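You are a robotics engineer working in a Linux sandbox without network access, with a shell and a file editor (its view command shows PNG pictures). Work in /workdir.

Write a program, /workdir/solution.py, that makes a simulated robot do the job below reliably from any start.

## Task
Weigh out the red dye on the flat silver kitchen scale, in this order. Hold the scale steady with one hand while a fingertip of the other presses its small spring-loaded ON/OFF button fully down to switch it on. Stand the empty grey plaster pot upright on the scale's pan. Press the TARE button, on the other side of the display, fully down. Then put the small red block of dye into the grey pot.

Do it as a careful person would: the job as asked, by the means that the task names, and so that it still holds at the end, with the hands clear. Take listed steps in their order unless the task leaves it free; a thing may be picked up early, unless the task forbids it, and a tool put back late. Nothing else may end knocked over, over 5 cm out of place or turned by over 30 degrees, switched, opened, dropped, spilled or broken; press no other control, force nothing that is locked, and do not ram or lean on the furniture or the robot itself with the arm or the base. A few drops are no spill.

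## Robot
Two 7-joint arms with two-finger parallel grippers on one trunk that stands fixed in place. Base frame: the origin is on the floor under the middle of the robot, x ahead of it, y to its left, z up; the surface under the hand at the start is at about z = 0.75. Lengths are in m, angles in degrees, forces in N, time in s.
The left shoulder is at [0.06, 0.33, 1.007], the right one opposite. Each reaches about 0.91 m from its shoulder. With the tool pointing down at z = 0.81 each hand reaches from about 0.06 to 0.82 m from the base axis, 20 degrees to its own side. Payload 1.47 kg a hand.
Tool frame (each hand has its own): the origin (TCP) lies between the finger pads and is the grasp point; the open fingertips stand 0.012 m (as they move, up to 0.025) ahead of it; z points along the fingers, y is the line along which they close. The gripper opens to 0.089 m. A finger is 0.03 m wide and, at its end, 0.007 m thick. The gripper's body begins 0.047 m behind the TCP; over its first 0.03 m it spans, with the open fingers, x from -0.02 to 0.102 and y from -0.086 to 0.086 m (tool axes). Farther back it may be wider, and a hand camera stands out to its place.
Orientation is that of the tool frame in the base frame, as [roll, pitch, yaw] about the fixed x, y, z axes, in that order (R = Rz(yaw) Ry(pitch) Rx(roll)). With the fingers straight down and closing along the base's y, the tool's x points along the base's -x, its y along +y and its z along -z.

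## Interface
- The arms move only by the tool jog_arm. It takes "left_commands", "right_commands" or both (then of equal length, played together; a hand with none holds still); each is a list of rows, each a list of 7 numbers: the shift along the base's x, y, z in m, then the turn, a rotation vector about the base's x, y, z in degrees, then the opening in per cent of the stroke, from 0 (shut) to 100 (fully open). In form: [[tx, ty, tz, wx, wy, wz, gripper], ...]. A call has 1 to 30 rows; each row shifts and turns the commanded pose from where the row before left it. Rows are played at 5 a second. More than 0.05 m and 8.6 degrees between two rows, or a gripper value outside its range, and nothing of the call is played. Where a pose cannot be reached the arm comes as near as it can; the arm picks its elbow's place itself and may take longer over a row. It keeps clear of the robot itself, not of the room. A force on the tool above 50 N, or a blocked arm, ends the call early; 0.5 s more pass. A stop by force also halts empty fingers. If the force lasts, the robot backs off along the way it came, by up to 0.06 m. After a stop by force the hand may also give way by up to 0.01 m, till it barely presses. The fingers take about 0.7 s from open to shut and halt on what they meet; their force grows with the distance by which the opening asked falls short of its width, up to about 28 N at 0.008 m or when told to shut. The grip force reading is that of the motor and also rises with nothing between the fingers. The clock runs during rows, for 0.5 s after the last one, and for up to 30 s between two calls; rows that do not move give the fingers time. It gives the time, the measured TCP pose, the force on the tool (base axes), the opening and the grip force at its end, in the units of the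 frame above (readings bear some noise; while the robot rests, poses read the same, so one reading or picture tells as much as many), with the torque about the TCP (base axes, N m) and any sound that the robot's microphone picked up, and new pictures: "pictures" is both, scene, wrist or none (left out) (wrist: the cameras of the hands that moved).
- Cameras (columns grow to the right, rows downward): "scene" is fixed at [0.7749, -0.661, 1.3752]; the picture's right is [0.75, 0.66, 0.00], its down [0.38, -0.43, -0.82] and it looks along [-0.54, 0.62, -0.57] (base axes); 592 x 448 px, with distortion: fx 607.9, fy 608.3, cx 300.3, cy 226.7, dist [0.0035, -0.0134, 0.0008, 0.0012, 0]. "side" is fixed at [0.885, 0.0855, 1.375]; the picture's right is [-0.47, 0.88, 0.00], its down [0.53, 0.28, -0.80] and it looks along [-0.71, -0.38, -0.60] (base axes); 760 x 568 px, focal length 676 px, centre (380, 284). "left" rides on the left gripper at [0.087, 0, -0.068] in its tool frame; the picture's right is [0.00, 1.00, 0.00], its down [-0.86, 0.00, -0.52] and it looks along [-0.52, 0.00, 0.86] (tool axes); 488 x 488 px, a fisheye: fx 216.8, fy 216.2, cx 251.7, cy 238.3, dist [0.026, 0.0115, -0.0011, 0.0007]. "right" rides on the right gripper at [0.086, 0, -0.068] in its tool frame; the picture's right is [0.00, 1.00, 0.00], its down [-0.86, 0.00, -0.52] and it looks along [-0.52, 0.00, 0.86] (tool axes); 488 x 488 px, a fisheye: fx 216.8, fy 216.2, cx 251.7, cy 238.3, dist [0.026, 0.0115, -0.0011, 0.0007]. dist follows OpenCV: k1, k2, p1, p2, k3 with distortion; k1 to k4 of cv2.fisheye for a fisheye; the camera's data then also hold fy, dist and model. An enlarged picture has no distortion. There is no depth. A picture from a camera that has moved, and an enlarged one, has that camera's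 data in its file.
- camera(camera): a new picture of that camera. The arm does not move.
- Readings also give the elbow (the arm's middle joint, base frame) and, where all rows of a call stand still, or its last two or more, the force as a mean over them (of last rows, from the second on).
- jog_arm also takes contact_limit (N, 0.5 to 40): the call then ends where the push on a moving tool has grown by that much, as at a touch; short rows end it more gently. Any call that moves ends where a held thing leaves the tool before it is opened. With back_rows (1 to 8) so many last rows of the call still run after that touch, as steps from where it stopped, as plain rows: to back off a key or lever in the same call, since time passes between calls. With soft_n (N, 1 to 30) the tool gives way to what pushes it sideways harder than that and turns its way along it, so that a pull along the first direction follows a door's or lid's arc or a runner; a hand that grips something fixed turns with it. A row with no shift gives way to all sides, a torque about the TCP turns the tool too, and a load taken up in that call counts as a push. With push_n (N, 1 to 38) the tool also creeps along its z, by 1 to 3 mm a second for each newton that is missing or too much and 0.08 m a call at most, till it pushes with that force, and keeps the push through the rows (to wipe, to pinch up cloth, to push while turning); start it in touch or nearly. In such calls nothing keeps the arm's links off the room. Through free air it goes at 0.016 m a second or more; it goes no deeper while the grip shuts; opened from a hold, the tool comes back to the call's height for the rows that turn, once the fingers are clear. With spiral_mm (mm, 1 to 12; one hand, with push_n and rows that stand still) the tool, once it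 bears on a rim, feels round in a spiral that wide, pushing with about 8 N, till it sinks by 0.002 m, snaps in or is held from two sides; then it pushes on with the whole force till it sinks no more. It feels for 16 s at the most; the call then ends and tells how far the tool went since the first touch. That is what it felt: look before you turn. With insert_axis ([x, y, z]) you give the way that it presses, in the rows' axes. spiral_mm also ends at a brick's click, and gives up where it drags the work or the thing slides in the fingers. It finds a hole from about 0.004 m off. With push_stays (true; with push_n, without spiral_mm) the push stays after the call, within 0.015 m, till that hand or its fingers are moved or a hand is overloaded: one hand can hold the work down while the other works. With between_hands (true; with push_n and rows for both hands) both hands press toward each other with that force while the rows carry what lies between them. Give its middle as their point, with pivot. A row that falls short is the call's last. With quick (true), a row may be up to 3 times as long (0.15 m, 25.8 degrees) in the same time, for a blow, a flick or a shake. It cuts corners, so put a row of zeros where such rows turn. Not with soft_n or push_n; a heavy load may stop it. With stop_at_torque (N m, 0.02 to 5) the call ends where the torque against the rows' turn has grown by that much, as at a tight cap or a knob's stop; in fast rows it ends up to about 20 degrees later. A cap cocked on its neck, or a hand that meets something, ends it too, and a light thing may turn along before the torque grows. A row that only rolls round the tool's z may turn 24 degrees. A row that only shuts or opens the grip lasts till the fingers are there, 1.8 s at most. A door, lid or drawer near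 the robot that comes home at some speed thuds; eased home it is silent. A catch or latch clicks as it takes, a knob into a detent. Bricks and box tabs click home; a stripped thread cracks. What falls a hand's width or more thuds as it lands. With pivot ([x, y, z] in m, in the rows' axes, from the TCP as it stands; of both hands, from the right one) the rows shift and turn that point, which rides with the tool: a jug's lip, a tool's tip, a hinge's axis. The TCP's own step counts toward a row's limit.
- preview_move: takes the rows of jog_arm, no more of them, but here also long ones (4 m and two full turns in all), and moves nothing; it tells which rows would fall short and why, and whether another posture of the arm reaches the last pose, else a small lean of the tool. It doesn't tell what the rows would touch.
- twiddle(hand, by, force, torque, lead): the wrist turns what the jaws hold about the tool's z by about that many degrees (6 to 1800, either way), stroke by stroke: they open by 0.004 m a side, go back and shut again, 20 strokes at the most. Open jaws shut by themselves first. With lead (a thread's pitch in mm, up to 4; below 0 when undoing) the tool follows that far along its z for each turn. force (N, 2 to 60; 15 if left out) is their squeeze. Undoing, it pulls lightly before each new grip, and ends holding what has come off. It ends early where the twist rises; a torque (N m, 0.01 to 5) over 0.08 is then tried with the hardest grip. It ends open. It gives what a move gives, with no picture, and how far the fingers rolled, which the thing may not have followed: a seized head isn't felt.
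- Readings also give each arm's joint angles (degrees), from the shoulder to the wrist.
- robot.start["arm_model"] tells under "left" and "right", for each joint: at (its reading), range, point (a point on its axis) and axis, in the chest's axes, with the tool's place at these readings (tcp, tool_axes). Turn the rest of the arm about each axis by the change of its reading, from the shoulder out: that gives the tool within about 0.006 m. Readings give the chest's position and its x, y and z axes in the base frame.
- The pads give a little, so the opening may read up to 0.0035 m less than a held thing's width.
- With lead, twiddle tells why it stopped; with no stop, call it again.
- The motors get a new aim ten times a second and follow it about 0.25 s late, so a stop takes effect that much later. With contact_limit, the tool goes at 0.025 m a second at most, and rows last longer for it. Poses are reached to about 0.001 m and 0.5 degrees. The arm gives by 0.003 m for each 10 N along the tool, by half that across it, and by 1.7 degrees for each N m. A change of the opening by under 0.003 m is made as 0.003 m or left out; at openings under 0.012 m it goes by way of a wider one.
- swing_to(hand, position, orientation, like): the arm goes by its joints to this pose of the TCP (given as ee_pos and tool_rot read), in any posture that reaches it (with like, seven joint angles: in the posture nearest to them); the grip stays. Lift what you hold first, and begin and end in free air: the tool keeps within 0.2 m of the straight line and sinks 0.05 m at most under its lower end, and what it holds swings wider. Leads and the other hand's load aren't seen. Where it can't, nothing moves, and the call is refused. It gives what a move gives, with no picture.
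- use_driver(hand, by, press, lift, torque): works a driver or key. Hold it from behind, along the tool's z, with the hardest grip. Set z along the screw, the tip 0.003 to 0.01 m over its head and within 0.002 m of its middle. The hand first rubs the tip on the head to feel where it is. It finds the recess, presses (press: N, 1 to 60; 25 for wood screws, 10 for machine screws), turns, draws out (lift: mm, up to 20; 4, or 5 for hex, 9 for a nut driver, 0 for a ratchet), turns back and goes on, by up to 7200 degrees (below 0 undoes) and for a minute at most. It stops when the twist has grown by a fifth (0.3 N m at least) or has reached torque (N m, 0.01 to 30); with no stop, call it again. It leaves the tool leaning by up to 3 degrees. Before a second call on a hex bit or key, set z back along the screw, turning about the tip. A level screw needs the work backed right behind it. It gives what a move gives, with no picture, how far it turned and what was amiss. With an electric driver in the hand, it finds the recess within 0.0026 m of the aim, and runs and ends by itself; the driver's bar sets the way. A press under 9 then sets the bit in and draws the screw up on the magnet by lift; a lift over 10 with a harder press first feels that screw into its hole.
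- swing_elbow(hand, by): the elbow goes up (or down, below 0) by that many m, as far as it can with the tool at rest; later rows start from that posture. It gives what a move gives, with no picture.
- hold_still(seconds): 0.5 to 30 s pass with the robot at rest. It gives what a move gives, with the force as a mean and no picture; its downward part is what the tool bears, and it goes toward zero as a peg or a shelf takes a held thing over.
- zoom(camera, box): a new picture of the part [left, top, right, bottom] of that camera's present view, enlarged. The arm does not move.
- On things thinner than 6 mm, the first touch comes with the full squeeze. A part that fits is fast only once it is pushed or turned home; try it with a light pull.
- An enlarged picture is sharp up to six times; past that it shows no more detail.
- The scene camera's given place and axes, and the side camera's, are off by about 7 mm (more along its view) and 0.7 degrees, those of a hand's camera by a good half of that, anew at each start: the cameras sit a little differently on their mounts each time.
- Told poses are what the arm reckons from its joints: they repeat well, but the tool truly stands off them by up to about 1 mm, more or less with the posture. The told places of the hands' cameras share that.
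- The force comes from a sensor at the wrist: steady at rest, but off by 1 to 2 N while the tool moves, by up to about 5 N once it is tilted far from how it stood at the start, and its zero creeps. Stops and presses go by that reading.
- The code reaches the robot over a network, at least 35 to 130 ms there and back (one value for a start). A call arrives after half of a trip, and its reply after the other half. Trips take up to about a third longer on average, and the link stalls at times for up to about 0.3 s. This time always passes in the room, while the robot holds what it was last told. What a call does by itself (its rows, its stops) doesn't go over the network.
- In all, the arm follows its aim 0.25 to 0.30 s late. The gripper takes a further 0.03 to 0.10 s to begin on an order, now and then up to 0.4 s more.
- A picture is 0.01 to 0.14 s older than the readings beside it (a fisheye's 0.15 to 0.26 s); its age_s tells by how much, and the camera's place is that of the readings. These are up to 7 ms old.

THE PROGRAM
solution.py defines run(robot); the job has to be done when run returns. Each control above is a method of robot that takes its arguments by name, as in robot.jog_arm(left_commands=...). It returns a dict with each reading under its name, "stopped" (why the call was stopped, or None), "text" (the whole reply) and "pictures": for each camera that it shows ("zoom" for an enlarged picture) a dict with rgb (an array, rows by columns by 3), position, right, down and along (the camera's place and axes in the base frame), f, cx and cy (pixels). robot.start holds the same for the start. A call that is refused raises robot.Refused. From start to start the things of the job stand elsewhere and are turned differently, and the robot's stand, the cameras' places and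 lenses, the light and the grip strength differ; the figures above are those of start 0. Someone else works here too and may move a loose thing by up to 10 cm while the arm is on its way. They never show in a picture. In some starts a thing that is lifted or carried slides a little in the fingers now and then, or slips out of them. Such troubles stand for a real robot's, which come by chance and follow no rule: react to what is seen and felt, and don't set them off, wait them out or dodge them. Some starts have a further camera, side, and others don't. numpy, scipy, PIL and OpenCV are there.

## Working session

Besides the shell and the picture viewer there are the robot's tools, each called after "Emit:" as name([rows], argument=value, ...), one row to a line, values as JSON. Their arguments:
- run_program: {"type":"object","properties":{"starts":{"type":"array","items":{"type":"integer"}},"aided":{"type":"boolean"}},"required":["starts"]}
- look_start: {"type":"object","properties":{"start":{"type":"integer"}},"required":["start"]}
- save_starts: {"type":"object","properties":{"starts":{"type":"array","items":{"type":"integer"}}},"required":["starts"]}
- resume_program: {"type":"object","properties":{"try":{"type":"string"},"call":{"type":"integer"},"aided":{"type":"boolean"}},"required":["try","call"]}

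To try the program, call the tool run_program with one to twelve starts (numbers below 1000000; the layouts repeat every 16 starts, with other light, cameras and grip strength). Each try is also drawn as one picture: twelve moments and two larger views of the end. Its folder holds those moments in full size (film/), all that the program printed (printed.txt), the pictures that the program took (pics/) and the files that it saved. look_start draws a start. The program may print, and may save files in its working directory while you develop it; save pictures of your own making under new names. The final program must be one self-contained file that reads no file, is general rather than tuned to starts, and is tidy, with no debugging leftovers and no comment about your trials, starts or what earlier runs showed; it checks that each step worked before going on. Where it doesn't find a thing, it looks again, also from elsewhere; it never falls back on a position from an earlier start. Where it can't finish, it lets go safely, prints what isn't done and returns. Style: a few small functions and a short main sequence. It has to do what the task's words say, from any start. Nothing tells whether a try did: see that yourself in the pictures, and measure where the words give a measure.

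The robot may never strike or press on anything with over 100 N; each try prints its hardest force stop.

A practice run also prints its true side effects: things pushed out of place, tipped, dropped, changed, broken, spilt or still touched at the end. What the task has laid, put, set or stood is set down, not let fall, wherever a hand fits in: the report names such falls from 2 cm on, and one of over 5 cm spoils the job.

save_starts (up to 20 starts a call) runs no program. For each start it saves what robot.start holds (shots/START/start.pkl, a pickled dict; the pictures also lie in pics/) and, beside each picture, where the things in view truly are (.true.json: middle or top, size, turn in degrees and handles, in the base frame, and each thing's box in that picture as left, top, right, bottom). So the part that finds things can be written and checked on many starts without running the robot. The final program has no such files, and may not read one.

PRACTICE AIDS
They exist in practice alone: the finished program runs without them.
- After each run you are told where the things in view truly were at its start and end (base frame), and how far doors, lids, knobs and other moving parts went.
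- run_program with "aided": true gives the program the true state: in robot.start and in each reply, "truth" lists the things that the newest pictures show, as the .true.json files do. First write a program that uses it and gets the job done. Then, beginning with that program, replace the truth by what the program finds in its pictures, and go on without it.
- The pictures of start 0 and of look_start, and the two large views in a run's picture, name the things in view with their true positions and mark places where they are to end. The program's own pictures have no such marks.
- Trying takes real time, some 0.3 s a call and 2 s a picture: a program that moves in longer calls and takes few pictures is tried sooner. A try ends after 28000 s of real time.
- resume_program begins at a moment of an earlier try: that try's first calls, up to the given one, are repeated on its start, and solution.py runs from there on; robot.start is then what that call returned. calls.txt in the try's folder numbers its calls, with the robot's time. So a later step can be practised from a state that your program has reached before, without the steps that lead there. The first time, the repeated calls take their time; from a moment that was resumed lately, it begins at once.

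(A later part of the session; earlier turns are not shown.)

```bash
        view = self.view(camera)
        if view.read(view.valid, point[None, None]).min() < 0.99:
            return None
        pixels = view.pixels(level_grid(point, (radius, radius), radius)).reshape(-1, 2)
        box = np.clip([pixels.min(0), pixels.max(0)], 0, view.valid.shape[::-1]).astype(int)
        return self.view(camera, self.robot.zoom(camera=camera, box=box.ravel().tolist())["pictures"]["zoom"])

    def jog(self, hand, steps, **options):
        """Play rows with the opening last asked for; tells whether they ran to their end."""
        percent = min(100.0, 100 * self.openings[hand] / STROKE)
        for first in range(0, len(steps), 30):
            rows = [[*map(float, step), percent] for step in steps[first:first + 30]]
            self.state = self.robot.jog_arm(**{hand + "_commands": rows}, **options)
            if self.state["stopped"]:
                return False
        return True

    def glide(self, hand, poses, speed=0.15, **options):
        """Go straight from pose to pose (place, axes)."""
        steps, start = [], self.pose(hand)
        for end in poses:
            step = np.r_[end[0] - start[0], Rotation.from_matrix(end[1] @ start[1].T).as_rotvec(degrees=True)]
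            count = int(max(np.linalg.norm(step[:3]) * 5 / speed, np.linalg.norm(step[3:]) / 7)) + 1
            steps += [step / count] * count
            start = end
        return self.jog(hand, steps, **options)

    def feel(self, hand, tcp, speed=0.025):
        """Go to tcp, stopping at a touch; tells how far above tcp the tool is left."""
        self.glide(hand, [(tcp, self.pose(hand)[1])], speed, contact_limit=TOUCH_N)
        return self.pose(hand)[0][2] - tcp[2]

    def push(self, hand, force, **options):
        """From free air, push along the fingers; tells by how much the push on them has grown."""
        along = self.pose(hand)[1][:, 2]
        idle = -along @ self.state[hand + "_ft_force"]
        self.jog(hand, np.zeros((10, 6)), push_n=float(max(1, force + idle)), **options)
        return -along @ self.state[hand + "_ft_force"] - idle

    def grip(self, hand, opening):
        if opening != self.openings[hand]:
            self.openings[hand] = opening
            self.jog(hand, np.zeros((2, 6)))

    def swing(self, hand, q):
        if np.abs(q - self.joints(hand)).max() < 0.03:
            return
        tcp, rot, _, _ = self.arms[hand].forward(q[None])
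        angles = Rotation.from_matrix(rot[0]).as_euler("xyz", degrees=True)
        self.state = self.robot.swing_to(hand=hand, position=tcp[0].tolist(), orientation=angles.tolist(),
                                         like=np.degrees(q).tolist())
        if self.state["stopped"]:
            raise Stuck(f"the {hand} arm was stopped on its way")

    def rise(self, hand, height, speed=0.08):
        tcp, rot = self.pose(hand)
        return self.glide(hand, [(tcp + height * UP, rot)], speed)

    def withdraw(self, hand):
        """Go straight up clear of the low things, and on to travelling height."""
        tcp, rot = self.pose(hand)
        if tcp[2] < TRAVEL_Z - 0.01:
            clear = tcp + max(0, TABLE + 0.13 - tcp[2]) * UP
            self.glide(hand, [(clear, rot), (self.arms[hand].overhead(tcp), rot)])

    def park(self, hand):
        self.withdraw(hand)
        self.swing(hand, self.parks[hand])


def other(hand):
    return "left" if hand == "right" else "right"


class Bench:
    """What is known of the table: the things of the job and the clutter round them."""
    MIDDLE, HALF = np.array([0.48, 0.0, TABLE]), (0.33, 0.55)
    SURE = {"scale": 0.45, "pot": 0.55, "block": 0.35}

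    def __init__(self, rig):
        self.rig, self.things, self.clutter = rig, {}, None

    def locate(self, name, views, near=False):
        """Look for a thing all over the table, or near its last place; tells whether it is found."""
        area = (self.things[name].top, (0.14, 0.14)) if near else (self.MIDDLE, self.HALF)
        if name == "block":
            found = find_block(views, *area, self.things["scale"])
        else:
            found = {"scale": find_scale, "pot": find_pot}[name](views, *area)
        if found.score > self.SURE[name]:
            self.things[name] = found
        return found.score > self.SURE[name]

    def views_above(self, spot):
        """Pictures from both hands, held to either side of the spot and then parked."""
        views = []
        for hand, side in HANDS.items():
            self.rig.swing(hand, self.rig.lookout(hand, np.add(spot, (0, 0.14 * side))))
            views.append(self.rig.view(hand))
            self.rig.park(hand)
        return views

    def survey(self, names, views=()):
        """Find the things and map the clutter, looking from more places until all are found."""
        for hand in HANDS:
            self.rig.park(hand)
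        views = [*views, *map(self.rig.view, self.rig.cameras)]
        middle = self.things["scale"].top if self.locate("scale", views) else self.MIDDLE
        for offset in ((0.1, 0), (-0.05, -0.15), (0, 0.15)):
            views += self.views_above(middle[:2] + offset)
            missing = next((name for name in names if not self.locate(name, views)), None)
            if not missing:
                self.clutter = self.clutter or Clutter(views, self.things)
                return
        raise Stuck(f"the {missing} is nowhere to be seen")

    def look_again(self, name, hand):
        """Find a thing anew. Tells whether the hand saw it from where it is; if not, it has left."""
        if self.locate(name, [self.rig.view(hand)], near=True):
            return True
        self.rig.withdraw(hand)
        if not self.locate(name, [self.rig.view(camera) for camera in self.rig.cameras]):
            self.survey([name])
        return False

    def display_readings(self, hand):
        """The width of the figures as each camera that can read them sees it, the hand's first."""
        scale = self.things["scale"]
        for camera in sorted(self.rig.cameras, key=lambda name: (name != hand, name in HANDS)):
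            view = self.rig.close_up(camera, scale.at(DISPLAY), 0.09)
            if view:
                fit = match([view], SCALE_SHAPE, scale.top, (0.025, 0.025), 0.001, scale.yaw + np.arange(-2, 3))
                width = digits_width(view, fit) if fit.score > 0.35 else None
                if width is not None:
                    yield width


E
cat > p5_plan.py <<'E'
# ---------------------------------------------------------------- planning

WORST_COST = 20


def squeeze(gaps, wanted):
    """The cost of each candidate's smallest gap: none at the wanted one, 10 where it closes."""
    return 10 * np.maximum(0, 1 - gaps.reshape(len(gaps), -1).min(1) / wanted) ** 2


def crowding(centres, radii, others, other_radii):
    """The cost of each candidate's spheres coming near a set of other spheres."""
    gaps = np.full(centres.shape[:-1], np.inf)
    for radius in np.unique(other_radii):
        distances = KDTree(others[..., other_radii == radius, :].reshape(-1, 3)).query(centres, distance_upper_bound=0.22)[0]
        gaps = np.minimum(gaps, distances - radius - radii)
    return squeeze(gaps, 0.04)


def path_cost(bench, hand, postures, opening, handled):
    """How tight each run of postures is. The fingers may come near the handled things."""
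    rig = bench.rig
    arm, flat = rig.arms[hand], postures.reshape(-1, 7)
    centres, radii = arm.spheres(flat, opening)
    centres = centres.reshape(*postures.shape[:2], -1, 3)
    cost = squeeze(bench.clutter.distance(centres) - radii, 0.04)
    for name, thing in bench.things.items():
        beside = box_distance(*thing.local(centres), *FOOTPRINTS[name])
        gaps = np.hypot(np.maximum(beside, 0), np.maximum(centres[..., 2] - thing.top[2], 0)) - radii
        cost += squeeze(gaps[..., 2 * len(FINGER_SPHERES) * (name in handled):], 0.008)
    cost += crowding(centres, radii, *rig.arms[other(hand)].spheres(rig.parks[other(hand)][None], STROKE))
    hand_end = 2 * len(FINGER_SPHERES) + len(HAND_SPHERES)
    from_column = np.linalg.norm((centres - arm.points[0])[..., :hand_end, :2], axis=-1) - radii[:hand_end]
    cost += squeeze(from_column - 0.08, 0.04)
    slack = np.degrees(np.minimum(postures - arm.low, arm.high - postures)) - (6, 6, 6, 0, 6, 6, 6)
    stretch = np.linalg.norm(centres[:, :, hand_end] - arm.points[0], axis=-1)
    return cost + squeeze(slack, 16) + squeeze(0.646 - stretch, 0.02)


@dataclass
class Reach:
    """A way for a hand to come down to a pose: its postures from there back to where it is now."""
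    hand: str
    tcp: np.ndarray
    rot: np.ndarray
    opening: float
    postures: np.ndarray
    cost: float


def reaches(bench, hand, tcps, rots, opening, handled, costs=0.0):
    """The workable ways to these poses, best first."""
    arm, found = bench.rig.arms[hand], []
    for swivel in np.radians([0, -35, 35]):
        q, solved = arm.solve(tcps, rots, swivel)
        down, reached = arm.trace(q, [tcps + HOVER * UP, arm.overhead(tcps)], [rots, rots])
        over = np.linspace(down[:, -1], bench.rig.joints(hand), 6, endpoint=False, axis=1)
        postures = np.concatenate([down[:, [0, 4, 5, 6, 7]], over], 1)
        lean = np.degrees(np.arccos(np.clip(-rots[:, 2, 2], -1, 1)))
        cost = (costs + path_cost(bench, hand, postures, opening, handled) + (lean / 20) ** 2
                + 0.5 * swivel ** 2 + 0.03 * np.abs(q - bench.rig.joints(hand))[:, 6])
        found += [Reach(hand, tcps[i], rots[i], opening, postures[i], cost[i])
                  for i in np.flatnonzero(solved & reached & (cost < WORST_COST))]
    return sorted(found, key=lambda reach: reach.cost)


def combinations(*choices):
    return [grid.ravel() for grid in np.meshgrid(*choices)]


def fingertip_reaches(bench, hand, spots, lift=0.0):
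    """Ways to put the lowest point of the shut fingers on one of these spots of the scale."""
    leans = [np.zeros(3)] + [turn(way)[:, 0] * angle for angle in (12, 24) for way in range(0, 360, 45)]
    spot, lean, yaw = combinations(range(len(spots)), range(len(leans)), range(0, 360, 30))
    rots = Rotation.from_rotvec(np.array(leans)[lean], degrees=True).as_matrix() @ pointing_down(yaw)
    lowest = np.c_[np.clip(-rots[:, 2, :2] / 0.05, -1, 1) * TIP_HALF, np.full(len(rots), FINGERTIP)]
    targets = np.array([bench.things["scale"].at(each, lift) for each in spots])[spot]
    return reaches(bench, hand, targets - (rots @ lowest[..., None])[..., 0], rots, 0.0, ["scale"])


def plan_press(bench, button):
    return best(reach for hand in HANDS for reach in fingertip_reaches(bench, hand, [button], BUTTON_HEIGHT))


def plan_hold_and_press(bench, button):
    """A hold on the scale's margin and a press on the button that leave each other room."""
    spots = [(-0.058, 0.072), (0, 0.076), (0.058, 0.072), (-0.066, 0.015), (0.066, 0.015)]
    pair, least = None, WORST_COST
    for hand in HANDS:
        holds = fingertip_reaches(bench, other(hand), spots)[:1500]
        presses = fingertip_reaches(bench, hand, [button], BUTTON_HEIGHT)[:150]
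        if not holds:
            continue
        centres, radii = bench.rig.arms[other(hand)].spheres(np.array([hold.postures[0] for hold in holds]), 0)
        for press in presses:
            if press.cost + holds[0].cost > least - 0.1:
                break
            costs = crowding(centres, radii, *bench.rig.arms[hand].spheres(press.postures, 0))
            costs += [press.cost + hold.cost for hold in holds]
            if costs.min() < least:
                pair, least = (holds[costs.argmin()], press), costs.min()
    if not pair:
        raise Stuck("there is no room for both hands at the scale")
    return pair


def best(options):
    options = [option for option in options if option.cost < WORST_COST]
    if not options:
        raise Stuck("no clear way leads there")
    return min(options, key=lambda option: option.cost)


def pot_grasps(bench, hand):
    """The pot is wider than the jaws open, so they pinch its wall."""
    yaw, side, pitch = combinations(range(0, 360, 20), (-1, 1), (0, -12, 12, -24, 24))
    rots = pointing_down(yaw, pitch)
    wall = bench.things["pot"].top + rots[:, :, 1] * side[:, None] * (POT_RADIUS - POT_WALL / 2 - 0.001)
    return reaches(bench, hand, wall - 0.017 * UP - 0.01 * rots[:, :, 2], rots, 0.036, ["pot"])


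def block_grasps(bench, hand):
    """Across the block's short side, which leaves the fingers more room in the pot, or else its long one."""
    block = bench.things["block"]
    yaw, pitch = combinations((0, 90, 180, 270), (0, -8, 8, -15, 15, -22, 22))
    rots = pointing_down(block.yaw + yaw, pitch)
    tips = block.top + np.outer(0.004 - BLOCK[2] + TIP_HALF[0] * np.abs(rots[:, 2, 0]), UP)
    handled = ["block"] + ["scale"] * (block.top[2] > TABLE + BLOCK[2] + SCALE_HEIGHT / 2).item()
    return reaches(bench, hand, tips - FINGERTIP * rots[:, :, 2], rots, 0.052, handled, 6.0 * (yaw % 180 > 0))


def pot_routes(bench, foot):
    """Ways for the pot's foot to the pan, with their costs: low, and if possible not over a button."""
    scale = bench.things["scale"]
    end = scale.at(PAN, 0.028)
    start = np.r_[foot[:2], end[2]]
    for via in ((start + end) / 2, scale.at((-0.135, -0.055), 0.028), scale.at((0.135, -0.055), 0.028)):
        line = np.r_[np.linspace(start, via, 20), np.linspace(via, end, 20)]
        gap = min(np.linalg.norm((line - scale.at(button))[:, :2], axis=1).min() for button in (POWER, TARE))
        detour = np.linalg.norm(np.diff(line, axis=0), axis=1).sum() - np.linalg.norm(end - start)
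        yield np.array([start, via, end, scale.at(PAN)]), 3 * detour + ramp(gap, 0.06, 0.045)


def block_routes(bench, foot):
    """The way for the block's foot into the pot: low until it has to pass over the rim."""
    rim = bench.things["pot"].top
    away = (foot - rim) * (1 - UP)
    near = rim + away * min(1, 0.1 / (np.linalg.norm(away) + 1e-6))
    low = max(foot[2], TABLE + SCALE_HEIGHT + 0.025)
    yield np.array([np.r_[foot[:2], low], np.r_[near[:2], low], near + 0.025 * UP, rim + 0.025 * UP,
                    rim - (POT_HEIGHT - POT_FLOOR) * UP]), 0.0


@dataclass
class Load:
    """A thing to carry: how to grasp it, the thing it goes to, by which routes, and whether the
    hand had better stand upright there."""
    name: str
    height: float
    radius: float
    grasps: object
    goal: str
    routes: object
    upright: bool


POT_LOAD = Load("pot", POT_HEIGHT, 0.05, pot_grasps, "scale", pot_routes, False)
BLOCK_LOAD = Load("block", BLOCK[2], 0.022, block_grasps, "pot", block_routes, True)


@dataclass
class Carry:
    """Tool poses that take a held thing to its goal; at the last one it is set down."""
    poses: list
    cost: float


def plan_carry(bench, hand, q, load, foot):
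    """The best carry from posture q of a load whose foot is at this point of the tool frame."""
    arm, options = bench.rig.arms[hand], []
    tcp, rot = (part[0] for part in arm.forward(q[None])[:2])
    yaw, pitch = np.degrees([np.arctan2(rot[1, 0], rot[0, 0]), np.arcsin(rot[2, 0])])
    swing, righting = combinations(range(-150, 151, 25), (0, 0.5, 1) if load.upright else (0,))
    for route, route_cost in load.routes(bench, tcp + rot @ foot):
        gone = np.r_[0, np.linalg.norm(np.diff(route[:, :2], axis=0), axis=1).cumsum() + 1e-6]
        rots = [pointing_down(yaw + part * swing, pitch * (1 - part * righting)) for part in gone / gone[-1]]
        tcps = [point - axes @ foot for point, axes in zip(route, rots)]
        postures, reached = arm.trace(np.tile(q, (len(swing), 1)), tcps + [tcps[-2], arm.overhead(tcps[-1])],
                                      rots + 2 * rots[-1:])
        line = np.linspace(route[:-1], route[1:], 10) + load.height / 2 * UP
        cost = (route_cost + path_cost(bench, hand, postures, 0.03, list(FOOTPRINTS)) + 100 * ~reached
                + squeeze(bench.clutter.distance(line)[None] - load.radius, 0.02) + (swing / 150) ** 2
                + load.upright * (pitch * (1 - righting) / 8) ** 2)
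        i = cost.argmin()
        options.append(Carry([(place[i], axes[i]) for place, axes in zip(tcps, rots)], cost[i]))
    return min(options, key=lambda carry: carry.cost)


def foot_in_hand(bench, load, tcp, rot):
    return (bench.things[load.name].top - load.height * UP - tcp) @ rot


def plan_pick(bench, load):
    """The grasp, of either hand, that is best together with the carry that follows it."""
    options = []
    for grasp in sorted((g for hand in HANDS for g in load.grasps(bench, hand)), key=lambda g: g.cost)[:150]:
        if options and grasp.cost > min(option.cost for option in options) - 0.8:
            break
        foot = foot_in_hand(bench, load, grasp.tcp, grasp.rot)
        carry = plan_carry(bench, grasp.hand, grasp.postures[0], load, foot)
        options.append(replace(grasp, cost=grasp.cost + carry.cost))
    return best(options)


E
cat > p6_job.py <<'E'
# ---------------------------------------------------------------- the job

def come_above(bench, reach):
    rig = bench.rig
    rig.grip(reach.hand, reach.opening)
    rig.swing(reach.hand, reach.postures[5])
    if not rig.glide(reach.hand, [(reach.tcp + HOVER * UP, reach.rot)]):
        raise Stuck(f"the {reach.hand} arm met something on its way down")


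def carried_along(pose, before, after, name):
    """The pose moved as the thing has, or None if that is more than a small correction."""
    period = 180 if name == "block" else 360
    angle = (after.yaw - before.yaw + period / 2) % period - period / 2
    if np.linalg.norm((after.top - before.top)[:2]) > 0.015 or abs(angle) > 10:
        return None
    return after.top + turn(angle) @ (pose[0] - before.top), turn(angle) @ pose[1]


def aim(bench, reach, name, before):
    """Hover over the planned pose and look: the corrected pose, or None if the thing has moved."""
    come_above(bench, reach)
    if not bench.look_again(name, reach.hand):
        return None
    return carried_along((reach.tcp, reach.rot), before, bench.things[name], name)


def push_at(rig, hand, pose, force, **options):
    """Come down to just short of the pose and push; tells whether the push was felt there."""
    tcp, rot = pose
    short = tcp - 0.008 * rot[:, 2]
    rig.glide(hand, [(short + 0.04 * UP, rot)], 0.08)
    if rig.feel(hand, short) > 0.004:
        return False
    return rig.push(hand, force, **options) > 0.6 * force and abs(rig.pose(hand)[0][2] - tcp[2]) < 0.008


def press(rig, hand, pose):
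    """Press a button fully down and let it go; tells whether it clicked under the full push."""
    clicked = push_at(rig, hand, pose, PRESS_N) and "click" in str(rig.state.get("heard"))
    rig.withdraw(hand)
    return clicked


def display_agrees(bench, hand, expected, otherwise):
    """Whether some camera reads the display as expected; otherwise stands unless two read it wrong."""
    wrong = 0
    for width in bench.display_readings(hand):
        if expected(width):
            return True
        wrong += 1
    return otherwise and wrong < 2


def switch_on(bench):
    rig, scale = bench.rig, bench.things["scale"]
    for hand in HANDS:
        rig.park(hand)
    hold, finger = plan_hold_and_press(bench, POWER)
    pose, clicked = aim(bench, hold, "scale", scale), None
    if pose and push_at(rig, hold.hand, pose, HOLD_N, push_stays=True):
        come_above(bench, finger)
        bench.locate("scale", [rig.view(finger.hand)], near=True)
        pose = carried_along((finger.tcp, finger.rot), scale, bench.things["scale"], "scale")
        clicked = pose and press(rig, finger.hand, pose)
        rig.park(finger.hand)
    rig.withdraw(hold.hand)
    return clicked is not None and display_agrees(bench, hold.hand, lambda width: width > 0.015, clicked)


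def tare(bench):
    rig = bench.rig
    finger = plan_press(bench, TARE)
    rig.park(other(finger.hand))
    pose = aim(bench, finger, "scale", bench.things["scale"])
    if not pose:
        return False
    clicked = press(rig, finger.hand, pose)
    return display_agrees(bench, finger.hand, lambda width: 0.015 < width < 0.03, clicked)


def pick_up(bench, load):
    """Grasp the load; gives the hand that holds it, or None."""
    rig = bench.rig
    grasp = plan_pick(bench, load)
    hand = grasp.hand
    rig.park(other(hand))
    pose = aim(bench, grasp, load.name, bench.things[load.name])
    if not pose:
        return None
    rig.glide(hand, [(pose[0] + 0.05 * UP, pose[1])], 0.08)
    if rig.feel(hand, pose[0]) < 0.006:
        rig.grip(hand, 0.0)
        if rig.holds(hand):
            return hand
        rig.grip(hand, grasp.opening)
    rig.withdraw(hand)
    bench.look_again(load.name, hand)
    return None


def carry_over(bench, hand, load):
    """Bring the load above its goal; gives the pose that sets it down, or None if it has slipped out."""
    rig = bench.rig
    foot = foot_in_hand(bench, load, *rig.pose(hand))
    del bench.things[load.name]
    for _ in range(ATTEMPTS):
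        goal = bench.things[load.goal]
        *way, down = best([plan_carry(bench, hand, rig.joints(hand), load, foot)]).poses
        arrived = rig.glide(hand, way[:1], 0.05) and rig.glide(hand, way[1:], 0.1)
        if not rig.holds(hand):
            return None
        if not arrived:
            raise Stuck(f"the {load.name} met something on its way")
        if not bench.locate(load.goal, [rig.view(hand)], near=True):
            bench.locate(load.goal, [rig.view(camera) for camera in rig.cameras], near=True)
        pose = carried_along(down, goal, bench.things[load.goal], load.goal)
        if pose:
            rig.glide(hand, [(np.r_[pose[0][:2], way[-1][0][2]], pose[1])], 0.05)
            return pose if rig.holds(hand) else None
    raise Stuck(f"the {load.goal} does not stay in its place")


def set_down(rig, hand, pose, slack):
    """Lower the load until it bears on something, let go and draw the fingers out."""
    if rig.feel(hand, pose[0] + 0.02 * UP) < 0.003:
        rig.feel(hand, pose[0] - 0.008 * UP, 0.01)
    rig.grip(hand, rig.width(hand) + slack)
    rig.rise(hand, 0.05)
    rig.withdraw(hand)


def stand_pot(bench):
    rig = bench.rig
    hand = pick_up(bench, POT_LOAD)
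    if not hand:
        return False
    pose = carry_over(bench, hand, POT_LOAD)
    bench.things["pot"] = Thing(rig.pose(hand)[0])
    if pose:
        set_down(rig, hand, pose, 0.02)
    rig.withdraw(hand)
    bench.look_again("scale", hand)
    bench.look_again("pot", hand)
    return np.linalg.norm((bench.things["pot"].top - bench.things["scale"].at(PAN))[:2]) < 0.015


def add_dye(bench):
    rig = bench.rig
    hand = pick_up(bench, BLOCK_LOAD)
    if not hand:
        return False
    pose = carry_over(bench, hand, BLOCK_LOAD)
    bench.things["block"] = Thing(rig.pose(hand)[0])
    if pose:
        set_down(rig, hand, pose, 0.008)
    rig.withdraw(hand)
    bench.look_again("pot", hand)
    if red_inside(rig.view(hand), bench.things["pot"]) > 0.25 * BLOCK[0] * BLOCK[1]:
        return True
    bench.look_again("block", hand)
    return False


STEPS = [("switch the scale on", switch_on), ("stand the pot on the pan", stand_pot),
         ("press TARE", tare), ("put the dye into the pot", add_dye)]


def persist(bench, step):
    """Repeat a step until its own check passes."""
    for _ in range(2 * ATTEMPTS):
        done = step(bench)
        for hand in HANDS:
            bench.rig.withdraw(hand)
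        if done:
            return
    raise Stuck("it failed every time")


def hands_clear(rig):
    """Set down whatever is still held and take both hands away."""
    for hand in sorted(HANDS, key=lambda name: -rig.pose(name)[0][2]):
        if rig.holds(hand):
            tcp, rot = rig.pose(hand)
            set_down(rig, hand, (np.r_[tcp[:2], TABLE + FINGERTIP + 0.008], rot), 0.012)
        rig.park(hand)


def run(robot):
    rig = Rig(robot)
    bench, steps = Bench(rig), list(STEPS)
    try:
        bench.survey(list(FOOTPRINTS), [rig.view(*shot) for shot in robot.start["pictures"].items()])
        while steps:
            persist(bench, steps[0][1])
            steps.pop(0)
    except (Stuck, robot.Refused) as trouble:
        print(f"Not done: {', '.join(name for name, _ in steps)} ({trouble}).")
    hands_clear(rig)
E
sed -i 's/from scipy.spatial.distance import cdist/from scipy.spatial import KDTree/' p0_head.py
cat > debug.py <<'E'


# ======== development logging (not part of the final program)
import pickle as _pk, time as _time, sys as _sys
np.set_printoptions(precision=4, suppress=True, linewidth=200)
_LOG = {"views": [], "truth": {}, "locate": []}
_NAMES = {"scale": "kitchen scale", "pot": "candle pot", "block": "block of candle dye"}
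class _Spy:
    def __init__(s, robot):
        s._r = robot; s.start = robot.start; s.Refused = robot.Refused; s._truth(robot.start)
    def _truth(s, r):
        for t in r.get("truth") or []: _LOG["truth"][t["name"]] = t
    def __getattr__(s, name):
        def call(**k):
            r = getattr(s._r, name)(**k); s._truth(r)
            if name in ("jog_arm", "swing_to"):
                h = k.get("hand") or ("left" if "left_commands" in k else "right")
                f = _sys._getframe(1); st = []
                while f and len(st) < 4: st.append(f.f_code.co_name); f = f.f_back
                st = [x for x in st if x not in ("jog", "w")]
                print("   ", r["time_s"], "<".join(st[:3]), h[0], r[h + "_ee_pos"], "F", r[h + "_ft_force"], "w", r[h + "_gripper_width"], np.round(r[h + "_joint angles"]).astype(int).tolist(),
                      ("HEARD " + str(r["heard"])) if "heard" in r else "", ("STOP " + r["stopped"][11:80]) if r["stopped"] else "",
                      ("otherF " + str(r[other(h) + "_ft_force"])) if "push_n" in k else "",
                      ("LIKE-OFF %.0f" % np.abs(np.subtract(k["like"], r[h + "_joint angles"])).max()) if "like" in k and np.abs(np.subtract(k["like"], r[h + "_joint angles"])).max() > 2 else "")
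            return r
        return call
def _wrap(owner, name, after):
    ns = owner if isinstance(owner, dict) else None
    f = ns[name] if ns else getattr(owner, name)
    def w(*a, **k):
        t = _time.process_time(); r = f(*a, **k); after(r, _time.process_time() - t, *a, **k); return r
    if ns: ns[name] = w
    else: setattr(owner, name, w)
def _view(v, dt, rig, camera, picture=None):
    v.idx = len(_LOG["views"]); v.name = camera
    p = dict(v.camera)
    if camera in rig.camera_errors: p["position"] = p["position"] - rig.pose(camera)[1] @ rig.camera_errors[camera]
    _LOG["views"].append(dict(camera=camera, picture=p, state={k: x for k, x in rig.state.items() if k not in ("pictures", "truth")}, truth=dict(_LOG["truth"])))
_wrap(Rig, "view", _view)
def _found(name):
    def after(r, dt, views, *a):
        t = _LOG["truth"].get(_NAMES[name]); e = ""
        if t: e = "err %s yaw %.0f" % (np.round(1000 * (r.top - [*t["centre"][:2], t["foot_top_z"][1]]), 1), (r.yaw - t["yaw"] + 90) % 180 - 90 if name == "block" else (r.yaw - t["yaw"] + 180) % 360 - 180 if name == "scale" else 0)
        _LOG["locate"].append((name, [v.idx for v in views], a[:2], r.top, r.yaw, r.score))
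        print("FOUND", name, [v.idx for v in views], r.top, "%.0f score %.2f" % (r.yaw, r.score), e, "(%.1fs)" % dt)
    return after
for _n in _NAMES: _wrap(globals(), "find_" + _n, _found(_n))
def _reach(r):
    return "%s cost %.2f lean %.0f tcp %s q %s" % (r.hand, r.cost, np.degrees(np.arccos(min(1, -r.rot[2, 2]))), r.tcp, np.degrees(r.postures[0]).round().astype(int).tolist())
_wrap(globals(), "plan_hold_and_press", lambda r, dt, *a: print("PLAN hold", _reach(r[0]), "\nPLAN press", _reach(r[1]), "(%.1fs)" % dt))
_wrap(globals(), "plan_press", lambda r, dt, *a: print("PLAN tare", _reach(r), "(%.1fs)" % dt))
_wrap(globals(), "plan_pick", lambda r, dt, b, l: print("PLAN pick", l.name, _reach(r), "(%.1fs)" % dt))
_wrap(globals(), "digits_width", lambda r, dt, v, s: print("DISPLAY", v.idx, v.name, r, "fit %.2f" % s.score))
_wrap(globals(), "red_inside", lambda r, dt, v, s: print("RED", v.idx, r))
_wrap(globals(), "camera_error", lambda r, dt, *a: print("CAMERR", r))
def _step(n, f):
    def g(b):
        r = f(b); print("STEP", n, r); return r
    return n, g
STEPS = [_step(*s) for s in STEPS]
_run = run
def run(robot):
    try: _run(_Spy(robot))
    finally:
        _LOG["start"] = {k: v for k, v in robot.start.items()}
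        _pk.dump(_LOG, open("log.pkl", "wb"))
E
cat > build.sh <<'E'
#!/bin/bash
cd /workdir/dev; cat p[0-9]_*.py > sol.py
if [ "$1" = final ]; then cp sol.py ../solution.py; else cat sol.py debug.py > ../solution.py; fi
E
./build.sh
cat > tviews.py <<'E'
from common import load,get
import numpy as np, sol, pickle, glob, time, types
from sol import *
np.set_printoptions(precision=3,suppress=True,linewidth=200)
def mkrig(d): return Rig(types.SimpleNamespace(start=d))
def start_views(d,side=False,rig=None):
    rig=rig or mkrig(d)
    return {c:rig.view(c,p) for c,p in d['pictures'].items() if side or c!='side'}
def tr(s):
    th=[t for k in (s%16,s%16+16,s%16+32) for t in load(k)[1]]
    return [get(th,n) for n in('kitchen scale','candle pot','block of candle dye')]
def true_things(s):
    return {n:Thing(np.array([*t['centre'][:2],t['foot_top_z'][1]]),t['yaw']) for n,t in zip(FOOTPRINTS,tr(s))}
def talls(s):
    th=[t for k in range(s%16,76,16) for t in load(k)[1]]
    return np.unique([t['centre'][:2] for t in th if 'spike' in t['name'] or t['name'] in('cork','oil bottle')],axis=0)
def hmap(C,marks=(),k=3):
    im=cv2.applyColorMap(np.uint8(C.heights/0.24*255),cv2.COLORMAP_JET); im=cv2.resize(im,None,fx=k,fy=k,interpolation=cv2.INTER_NEAREST)
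    for m in marks:
        u=((np.array(m[:2])-C.grid[0,0,:2])/C.CELL+0.5)*k; cv2.circle(im,(int(u[0]),int(u[1])),2,(255,255,255),-1)
    return im
class Log:
    def __init__(s,path):
        s.L=pickle.load(open(path+'/log.pkl','rb')); s.rig=mkrig(s.L['start']); s.start=int(path.rstrip('/').split('start')[-1]); s.name=path.rstrip('/').split('/')[-1]
    def view(s,i):
        v=s.L['views'][i]; s.rig.state=v['state']; return s.rig.view(v['camera'],v['picture'])
def logs(lo=0,hi=9999):
    for p in sorted(glob.glob('/workdir/runs/*/log.pkl')):
        if lo<=int(p.split('/')[-2].split('_')[0])<=hi: yield Log(p[:-8])
def rs(r): return "%s %.2f lean %.0f q %s" % (r.hand, r.cost, np.degrees(np.arccos(min(1, -r.rot[2, 2]))), np.degrees(r.postures[0]).round().astype(int).tolist())
E
cat > t7.py <<'E'
from tviews import *
import sys
for s in map(int,sys.argv[1:]):
    d,_=load(s); rig=mkrig(d); b=Bench(rig); b.things=true_things(s)
    V=[v for k in (s,s+16,s+32) for v in start_views(load(k)[0]).values()]
    b.clutter=Clutter(V,b.things); rig.state=dict(d)
    for h in HANDS: rig.state[h+'_joint angles']=np.degrees(rig.parks[h])
    print('==',s)
    def T(n,f):
        t=time.time()
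        try: r=f(); print('  ',n,*[rs(x) for x in (r if isinstance(r,tuple) else [r])],'%.1fs'%(time.time()-t))
        except Stuck as e: print('  ',n,'STUCK',e)
    T('pair',lambda:plan_hold_and_press(b,POWER)); T('pot',lambda:plan_pick(b,POT_LOAD))
    b.things['pot']=Thing(b.things['scale'].at(PAN,POT_HEIGHT))
    T('tare',lambda:plan_press(b,TARE)); T('block',lambda:plan_pick(b,BLOCK_LOAD))
print(np.degrees(list(rig.parks.values())))
E
timeout 550 python3 t7.py 0 2 3 5 12
```

```text
== 0
   pair right 0.00 lean 0 q [22, 5, 0, 144, 0, 31, 52] left 0.18 lean 0 q [41, 27, 0, 111, 0, 42, 41] 13.7s
   pot right 1.33 lean 12 q [33, -24, -35, 168, -35, 45, -31] 2.6s
   tare left 0.00 lean 0 q [49, 17, 0, 127, 0, 36, 49] 2.7s
   block STUCK no clear way leads there
== 2
   pair right 0.37 lean 12 q [36, 59, 0, 58, 12, 56, 30] left 0.00 lean 0 q [14, 15, 0, 130, 0, 35, 44] 11.3s
   pot left 0.01 lean 0 q [36, 56, 0, 61, 0, 63, 76] 2.8s
   tare left 0.00 lean 0 q [24, 23, 0, 118, 0, 40, 54] 1.9s
   block left 0.57 lean 15 q [53, 60, 0, 59, -12, 49, 46] 2.9s
== 3
   pair right 0.00 lean 0 q [61, 7, 0, 141, 0, 31, 61] left 0.51 lean 12 q [32, 4, 0, 144, -16, 40, -135] 10.0s
   pot right 0.00 lean 0 q [31, 17, 0, 127, 0, 37, 51] 1.6s
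   tare right 0.01 lean 0 q [66, 28, 0, 109, 0, 43, 66] 2.2s
   block left 0.03 lean 0 q [70, 15, 0, 133, 0, 32, -7] 0.6s
== 5
   pair right 0.00 lean 0 q [48, 9, 0, 139, 0, 32, 48] left 1.00 lean 12 q [30, 8, 0, 141, -23, 30, 20] 8.7s
   pot left 0.00 lean 0 q [68, 54, 0, 64, 0, 62, 48] 1.9s
   tare right 0.00 lean 0 q [60, 25, 0, 114, 0, 41, 60] 2.3s
   block right 0.03 lean 0 q [47, -4, 0, 159, 0, 25, -14] 0.8s
== 12
   pair left 0.01 lean 0 q [49, -12, 0, 164, 0, 28, 79] right 0.00 lean 0 q [45, 22, 0, 119, 0, 39, 45] 12.4s
   pot right 0.01 lean 0 q [22, 8, 0, 140, 0, 33, 62] 1.9s
   tare right 0.02 lean 0 q [54, 31, 0, 104, 0, 45, 84] 1.8s
   block left 0.04 lean 0 q [69, 48, 0, 78, 0, 54, -24] 0.5s
[[-18.459 -18.226   0.    110.285   0.004  87.938  51.552]
 [-18.405 -18.186   0.    110.236  -0.006  87.942  51.583]]
```

```bash
cd /workdir/dev; ls -la; cat build.sh; wc -l p*.py; cat p0_head.py p1_arm.py
```

```text
total 21888
drwxr-xr-x 2 agent agent    4096 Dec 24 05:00 .
drwxr-xr-x 7 agent agent    4096 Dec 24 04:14 ..
-rw-r--r-- 1 agent agent  537396 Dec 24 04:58 a.png
-rw-r--r-- 1 agent agent 1371903 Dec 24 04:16 b.png
-rwxr-xr-x 1 agent agent     152 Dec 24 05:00 build.sh
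-rw-r--r-- 1 agent agent    1587 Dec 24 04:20 common.py
-rw-r--r-- 1 agent agent    4073 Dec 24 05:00 debug.py
-rw-r--r-- 1 agent agent    1617 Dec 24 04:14 exlib.py
-rw-r--r-- 1 agent agent    1233 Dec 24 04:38 kin.py
-rw-r--r-- 1 agent agent 2808653 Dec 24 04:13 m_left0.png
-rw-r--r-- 1 agent agent 2781858 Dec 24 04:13 m_left1.png
-rw-r--r-- 1 agent agent 2710306 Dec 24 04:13 m_right0.png
-rw-r--r-- 1 agent agent 2648241 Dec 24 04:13 m_right1.png
-rw-r--r-- 1 agent agent 2256583 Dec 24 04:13 m_scene0.png
-rw-r--r-- 1 agent agent 2255941 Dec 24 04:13 m_scene1.png
-rw-r--r-- 1 agent agent 2424369 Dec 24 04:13 m_side0.png
-rw-r--r-- 1 agent agent 2419752 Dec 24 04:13 m_side1.png
-rw-r--r-- 1 agent agent     644 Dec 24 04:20 mont.py
-rw-r--r-- 1 agent agent    2035 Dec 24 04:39 overlay.py
-rw-r--r-- 1 agent agent    2221 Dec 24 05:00 p0_head.py
-rw-r--r-- 1 agent agent    5949 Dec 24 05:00 p1_arm.py
-rw-r--r-- 1 agent agent    6551 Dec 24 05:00 p2_vis.py
-rw-r--r-- 1 agent agent    6494 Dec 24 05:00 p3_find.py
-rw-r--r-- 1 agent agent    8755 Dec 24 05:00 p4_rig.py
-rw-r--r-- 1 agent agent   10501 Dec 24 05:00 p5_plan.py
-rw-r--r-- 1 agent agent    7344 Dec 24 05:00 p6_job.py
-rw-r--r-- 1 agent agent   47815 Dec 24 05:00 sol.py
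-rw-r--r-- 1 agent agent     290 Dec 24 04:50 t0.py
-rw-r--r-- 1 agent agent    1110 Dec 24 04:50 t1.py
-rw-r--r-- 1 agent agent     634 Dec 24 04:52 t2.py
-rw-r--r-- 1 agent agent    1387 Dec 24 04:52 t3.py
-rw-r--r-- 1 agent agent     957 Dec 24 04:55 t4.py
-rw-r--r-- 1 agent agent    1202 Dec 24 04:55 t5.py
-rw-r--r-- 1 agent agent     427 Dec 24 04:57 t6.py
-rw-r--r-- 1 agent agent     834 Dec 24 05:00 t7.py
-rw-r--r-- 1 agent agent    1797 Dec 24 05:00 tviews.py
#!/bin/bash
cd /workdir/dev; cat p[0-9]_*.py > sol.py
if [ "$1" = final ]; then cp sol.py ../solution.py; else cat sol.py debug.py > ../solution.py; fi
   63 p0_head.py
  105 p1_arm.py
  127 p2_vis.py
  116 p3_find.py
  186 p4_rig.py
  214 p5_plan.py
  199 p6_job.py
 1010 total
"""Weigh out the red dye: switch the scale on, stand the pot on it, tare, add the block."""
from dataclasses import dataclass, replace

import cv2
import numpy as np
from scipy import fft, ndimage
from scipy.spatial import KDTree
from scipy.spatial.transform import Rotation

HANDS = {"left": 1, "right": -1}      # each hand and the sign of y on its side
UP = np.array([0.0, 0.0, 1.0])

# Sizes in m. In the scale's own frame the display lies toward -y.
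TABLE = 0.75
CLUTTER_HEIGHT = 0.235                # allowed for upright things such as bottles and spikes
SCALE_HALF, SCALE_HEIGHT = (0.085, 0.0975), 0.018
DISPLAY, DISPLAY_HALF = (0.0, -0.0745), (0.027, 0.0105)
POWER, TARE, BUTTON_HALF, BUTTON_HEIGHT = (-0.049, -0.0745), (0.049, -0.0745), (0.0125, 0.01), 0.002
PAN, PAN_HALF = (0.0, 0.012), (0.072, 0.058)
POT_RADIUS, POT_WALL, POT_HEIGHT, POT_FLOOR = 0.046, 0.009, 0.054, 0.011
BLOCK = (0.035, 0.028, 0.016)
FOOTPRINTS = {"scale": (SCALE_HALF, 0.015), "pot": ((POT_RADIUS, POT_RADIUS), POT_RADIUS),
              "block": ((BLOCK[0] / 2, BLOCK[1] / 2), 0.0)}
STROKE, FINGERTIP, TIP_HALF = 0.089, 0.0245, (0.013, 0.006)
HOVER, TRAVEL_Z = 0.07, TABLE + CLUTTER_HEIGHT + 0.085
TOUCH_N, HOLD_N, PRESS_N = 4, 8, 7
ATTEMPTS = 4


class Stuck(Exception):
    """The job cannot go on."""


def turn(degrees):
    """Rotation matrices about the vertical."""
    return Rotation.from_rotvec(np.multiply.outer(np.radians(degrees), UP)).as_matrix()


def ramp(values, zero, one):
    return np.clip((values - zero) / (one - zero), 0, 1)


def box_distance(u, v, half, corner=0.0):
    """Signed distance to the outline of a rounded box."""
    du, dv = np.abs(u) - half[0] + corner, np.abs(v) - half[1] + corner
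    return np.hypot(np.maximum(du, 0), np.maximum(dv, 0)) + np.minimum(np.maximum(du, dv), 0) - corner


@dataclass
class Thing:
    """A thing as seen: the middle of its top, its turn and how well it matched."""
    top: np.ndarray
    yaw: float = 0.0
    score: float = 0.0

    def at(self, spot, lift=0.0):
        return self.top + turn(self.yaw) @ [spot[0], spot[1], lift]

    def local(self, points):
        offset = (points - self.top) @ turn(self.yaw)
        return offset[..., 0], offset[..., 1]


# ---------------------------------------------------------------- arm model

# Spheres that cover the robot: the hand's in the tool frame as x, y, z, radius; a finger's as
# offset from its pad, z, radius; the forearm's as way back from the wrist, way outward, radius.
HAND_SPHERES = [(0, 0.032, -0.07, 0.028), (0, -0.032, -0.07, 0.028), (0, 0, -0.075, 0.03),
                (0, 0.02, -0.115, 0.039), (0, -0.02, -0.115, 0.039), (-0.04, 0, -0.087, 0.03),
                (0.062, 0, -0.1, 0.014), (0.094, 0, -0.078, 0.021), (0, 0.045, -0.16, 0.014),
                (0, -0.045, -0.16, 0.014), (0, 0, -0.16, 0.042), (0, 0, -0.19, 0.042),
                (0, 0, -0.22, 0.042), (0, 0, -0.25, 0.046)]
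FINGER_SPHERES = [(0.003, 0.008, 0.014), (0.008, -0.012, 0.016), (0.013, -0.036, 0.022)]
FOREARM_SPHERES = [(0, 0, 0.044), (0, 0.062, 0.044), (0.05, 0.058, 0.039), (0.1, 0.045, 0.038),
                   (0.15, 0.015, 0.044), (0.2, 0, 0.047), (0.26, 0, 0.052)]


def pointing_down(yaw, pitch=0.0):
    """Tool axes with the fingers down, the tool's x toward yaw and a lean about its y."""
    lean = Rotation.from_rotvec(np.multiply.outer(np.radians(pitch), (0, 1, 0))).as_matrix()
    return turn(yaw) @ np.diag([1.0, -1.0, -1.0]) @ lean


def between(start, end, part):
    """The pose (place, axes) that lies this part of the way from start to end."""
    whole = Rotation.from_matrix(end[1] @ np.swapaxes(start[1], -1, -2)).as_rotvec()
    return start[0] + part * (end[0] - start[0]), Rotation.from_rotvec(part * whole).as_matrix() @ start[1]


class Arm:
    """Kinematics and shape of one arm, for many postures (rows of joint angles) at once."""

    def __init__(self, start, hand):
        model, chest = start["arm_model"][hand], np.array(start["chest axes"])
        self.side = HANDS[hand]
        self.home = np.radians(model["at"])
        self.low, self.high = np.radians(model["range"]).T
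        self.points = np.array(model["point"]) @ chest + start["chest position"]
        self.axes = np.array(model["axis"]) @ chest
        self.axes /= np.linalg.norm(self.axes, axis=1, keepdims=True)
        self.tcp = np.array(model["tcp"]) @ chest + start["chest position"]
        self.tool = Rotation.from_matrix((np.array(model["tool_axes"]) @ chest).T).as_matrix()

    def forward(self, q):
        """The tool's place and axes, and a point and the axis of every joint."""
        rot, shift, points, axes = np.tile(np.eye(3), (len(q), 1, 1)), 0.0, [], []
        for point, axis, angle in zip(self.points, self.axes, (q - self.home).T):
            points.append(rot @ point + shift)
            axes.append(rot @ axis)
            rot = rot @ Rotation.from_rotvec(np.outer(angle, axis)).as_matrix()
            shift = points[-1] - rot @ point
        return rot @ self.tcp + shift, rot @ self.tool, np.stack(points, 1), np.stack(axes, 1)

    def follow(self, q, tcp, rot, rounds=4, free=1):
        """The postures nearest to q that give the tool these poses, and whether they get there."""
        for _ in range(rounds):
            at, held, points, axes = self.forward(q)
            error = np.c_[tcp - at, 0.15 * np.cross(held, rot, axis=1).sum(2)]
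            rates = np.dstack([np.cross(axes, at[:, None] - points), 0.3 * axes]) * np.reshape(free, (-1, 1))
            damped = rates.transpose(0, 2, 1) @ rates + 1e-4 * np.eye(6)
            step = (rates @ np.linalg.solve(damped, error[..., None]))[..., 0]
            q = q + step / np.maximum(1, 2 * np.abs(step).max(1, keepdims=True))
        return q, np.linalg.norm(error, axis=1) < 0.003

    def solve(self, tcp, rot, swivel=0.0):
        """Elbow-up postures for these poses, with the upper arm rolled by swivel."""
        q = np.tile(np.radians([0.0, 10, 0, 110, 0, 60, 0]), (len(tcp), 1))
        out = tcp - self.points[0]
        q[:, 2] = swivel
        q[:, 0] = self.axes[0, 2] * np.arctan2(out[:, 1], out[:, 0]) - swivel
        _, held, _, axes = self.forward(q)
        q[:, 6] = np.arctan2((np.cross(held[..., 0], rot[..., 0]) * axes[:, 6]).sum(1),
                             (held[..., 0] * rot[..., 0]).sum(1))
        q, reached = self.follow(q, tcp, rot, 10, np.arange(7) != 2)
        q[:, 6] = (q[:, 6] + np.pi) % (2 * np.pi) - np.pi
        return q, reached

    def trace(self, q, tcps, rots):
        """The postures passed from q on straight ways through the poses, and whether all are reached."""
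        postures, reached = [q], True
        start = self.forward(q)[:2]
        for end in zip(tcps, rots):
            for part in (0.25, 0.5, 0.75, 1):
                q, there = self.follow(q, *between(start, end, part))
                postures.append(q)
                reached = reached & there
            start = end
        return np.stack(postures, 1), reached

    def overhead(self, tcp):
        """The point at travelling height, and in easy reach, nearest above tcp."""
        out = (tcp - self.points[0]) * (1 - UP)
        distance = np.linalg.norm(out, axis=-1, keepdims=True)
        return self.points[0] * (1 - UP) + out * np.clip(distance, 0.3, 0.56) / distance + TRAVEL_Z * UP

    def spheres(self, q, width):
        """Centres (per posture) and radii of spheres that cover the arm, fingers first."""
        tcp, rot, points, axes = self.forward(q)
        fingers = [(0, s * (width / 2 + y), z, r) for y, z, r in FINGER_SPHERES for s in (1, -1)]
        hand, forearm = np.array(fingers + HAND_SPHERES), np.array(FOREARM_SPHERES)
        back, outward = self.side * axes[:, 4:5], self.side * axes[:, 5:6]
        centres = [tcp[:, None] + hand[:, :3] @ rot.transpose(0, 2, 1),
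                   points[:, 5:6] + forearm[:, :1] * back + forearm[:, 1:2] * outward,
                   points[:, 3:4], (points[:, :1] + points[:, 2:3]) / 2,
                   points[:, :1] - np.outer([0, 0.09, 0.16, 0.23], UP)]
        return np.concatenate(centres, 1), np.r_[hand[:, 3], forearm[:, 2], [0.09] * 3, [0.06] * 3]
```

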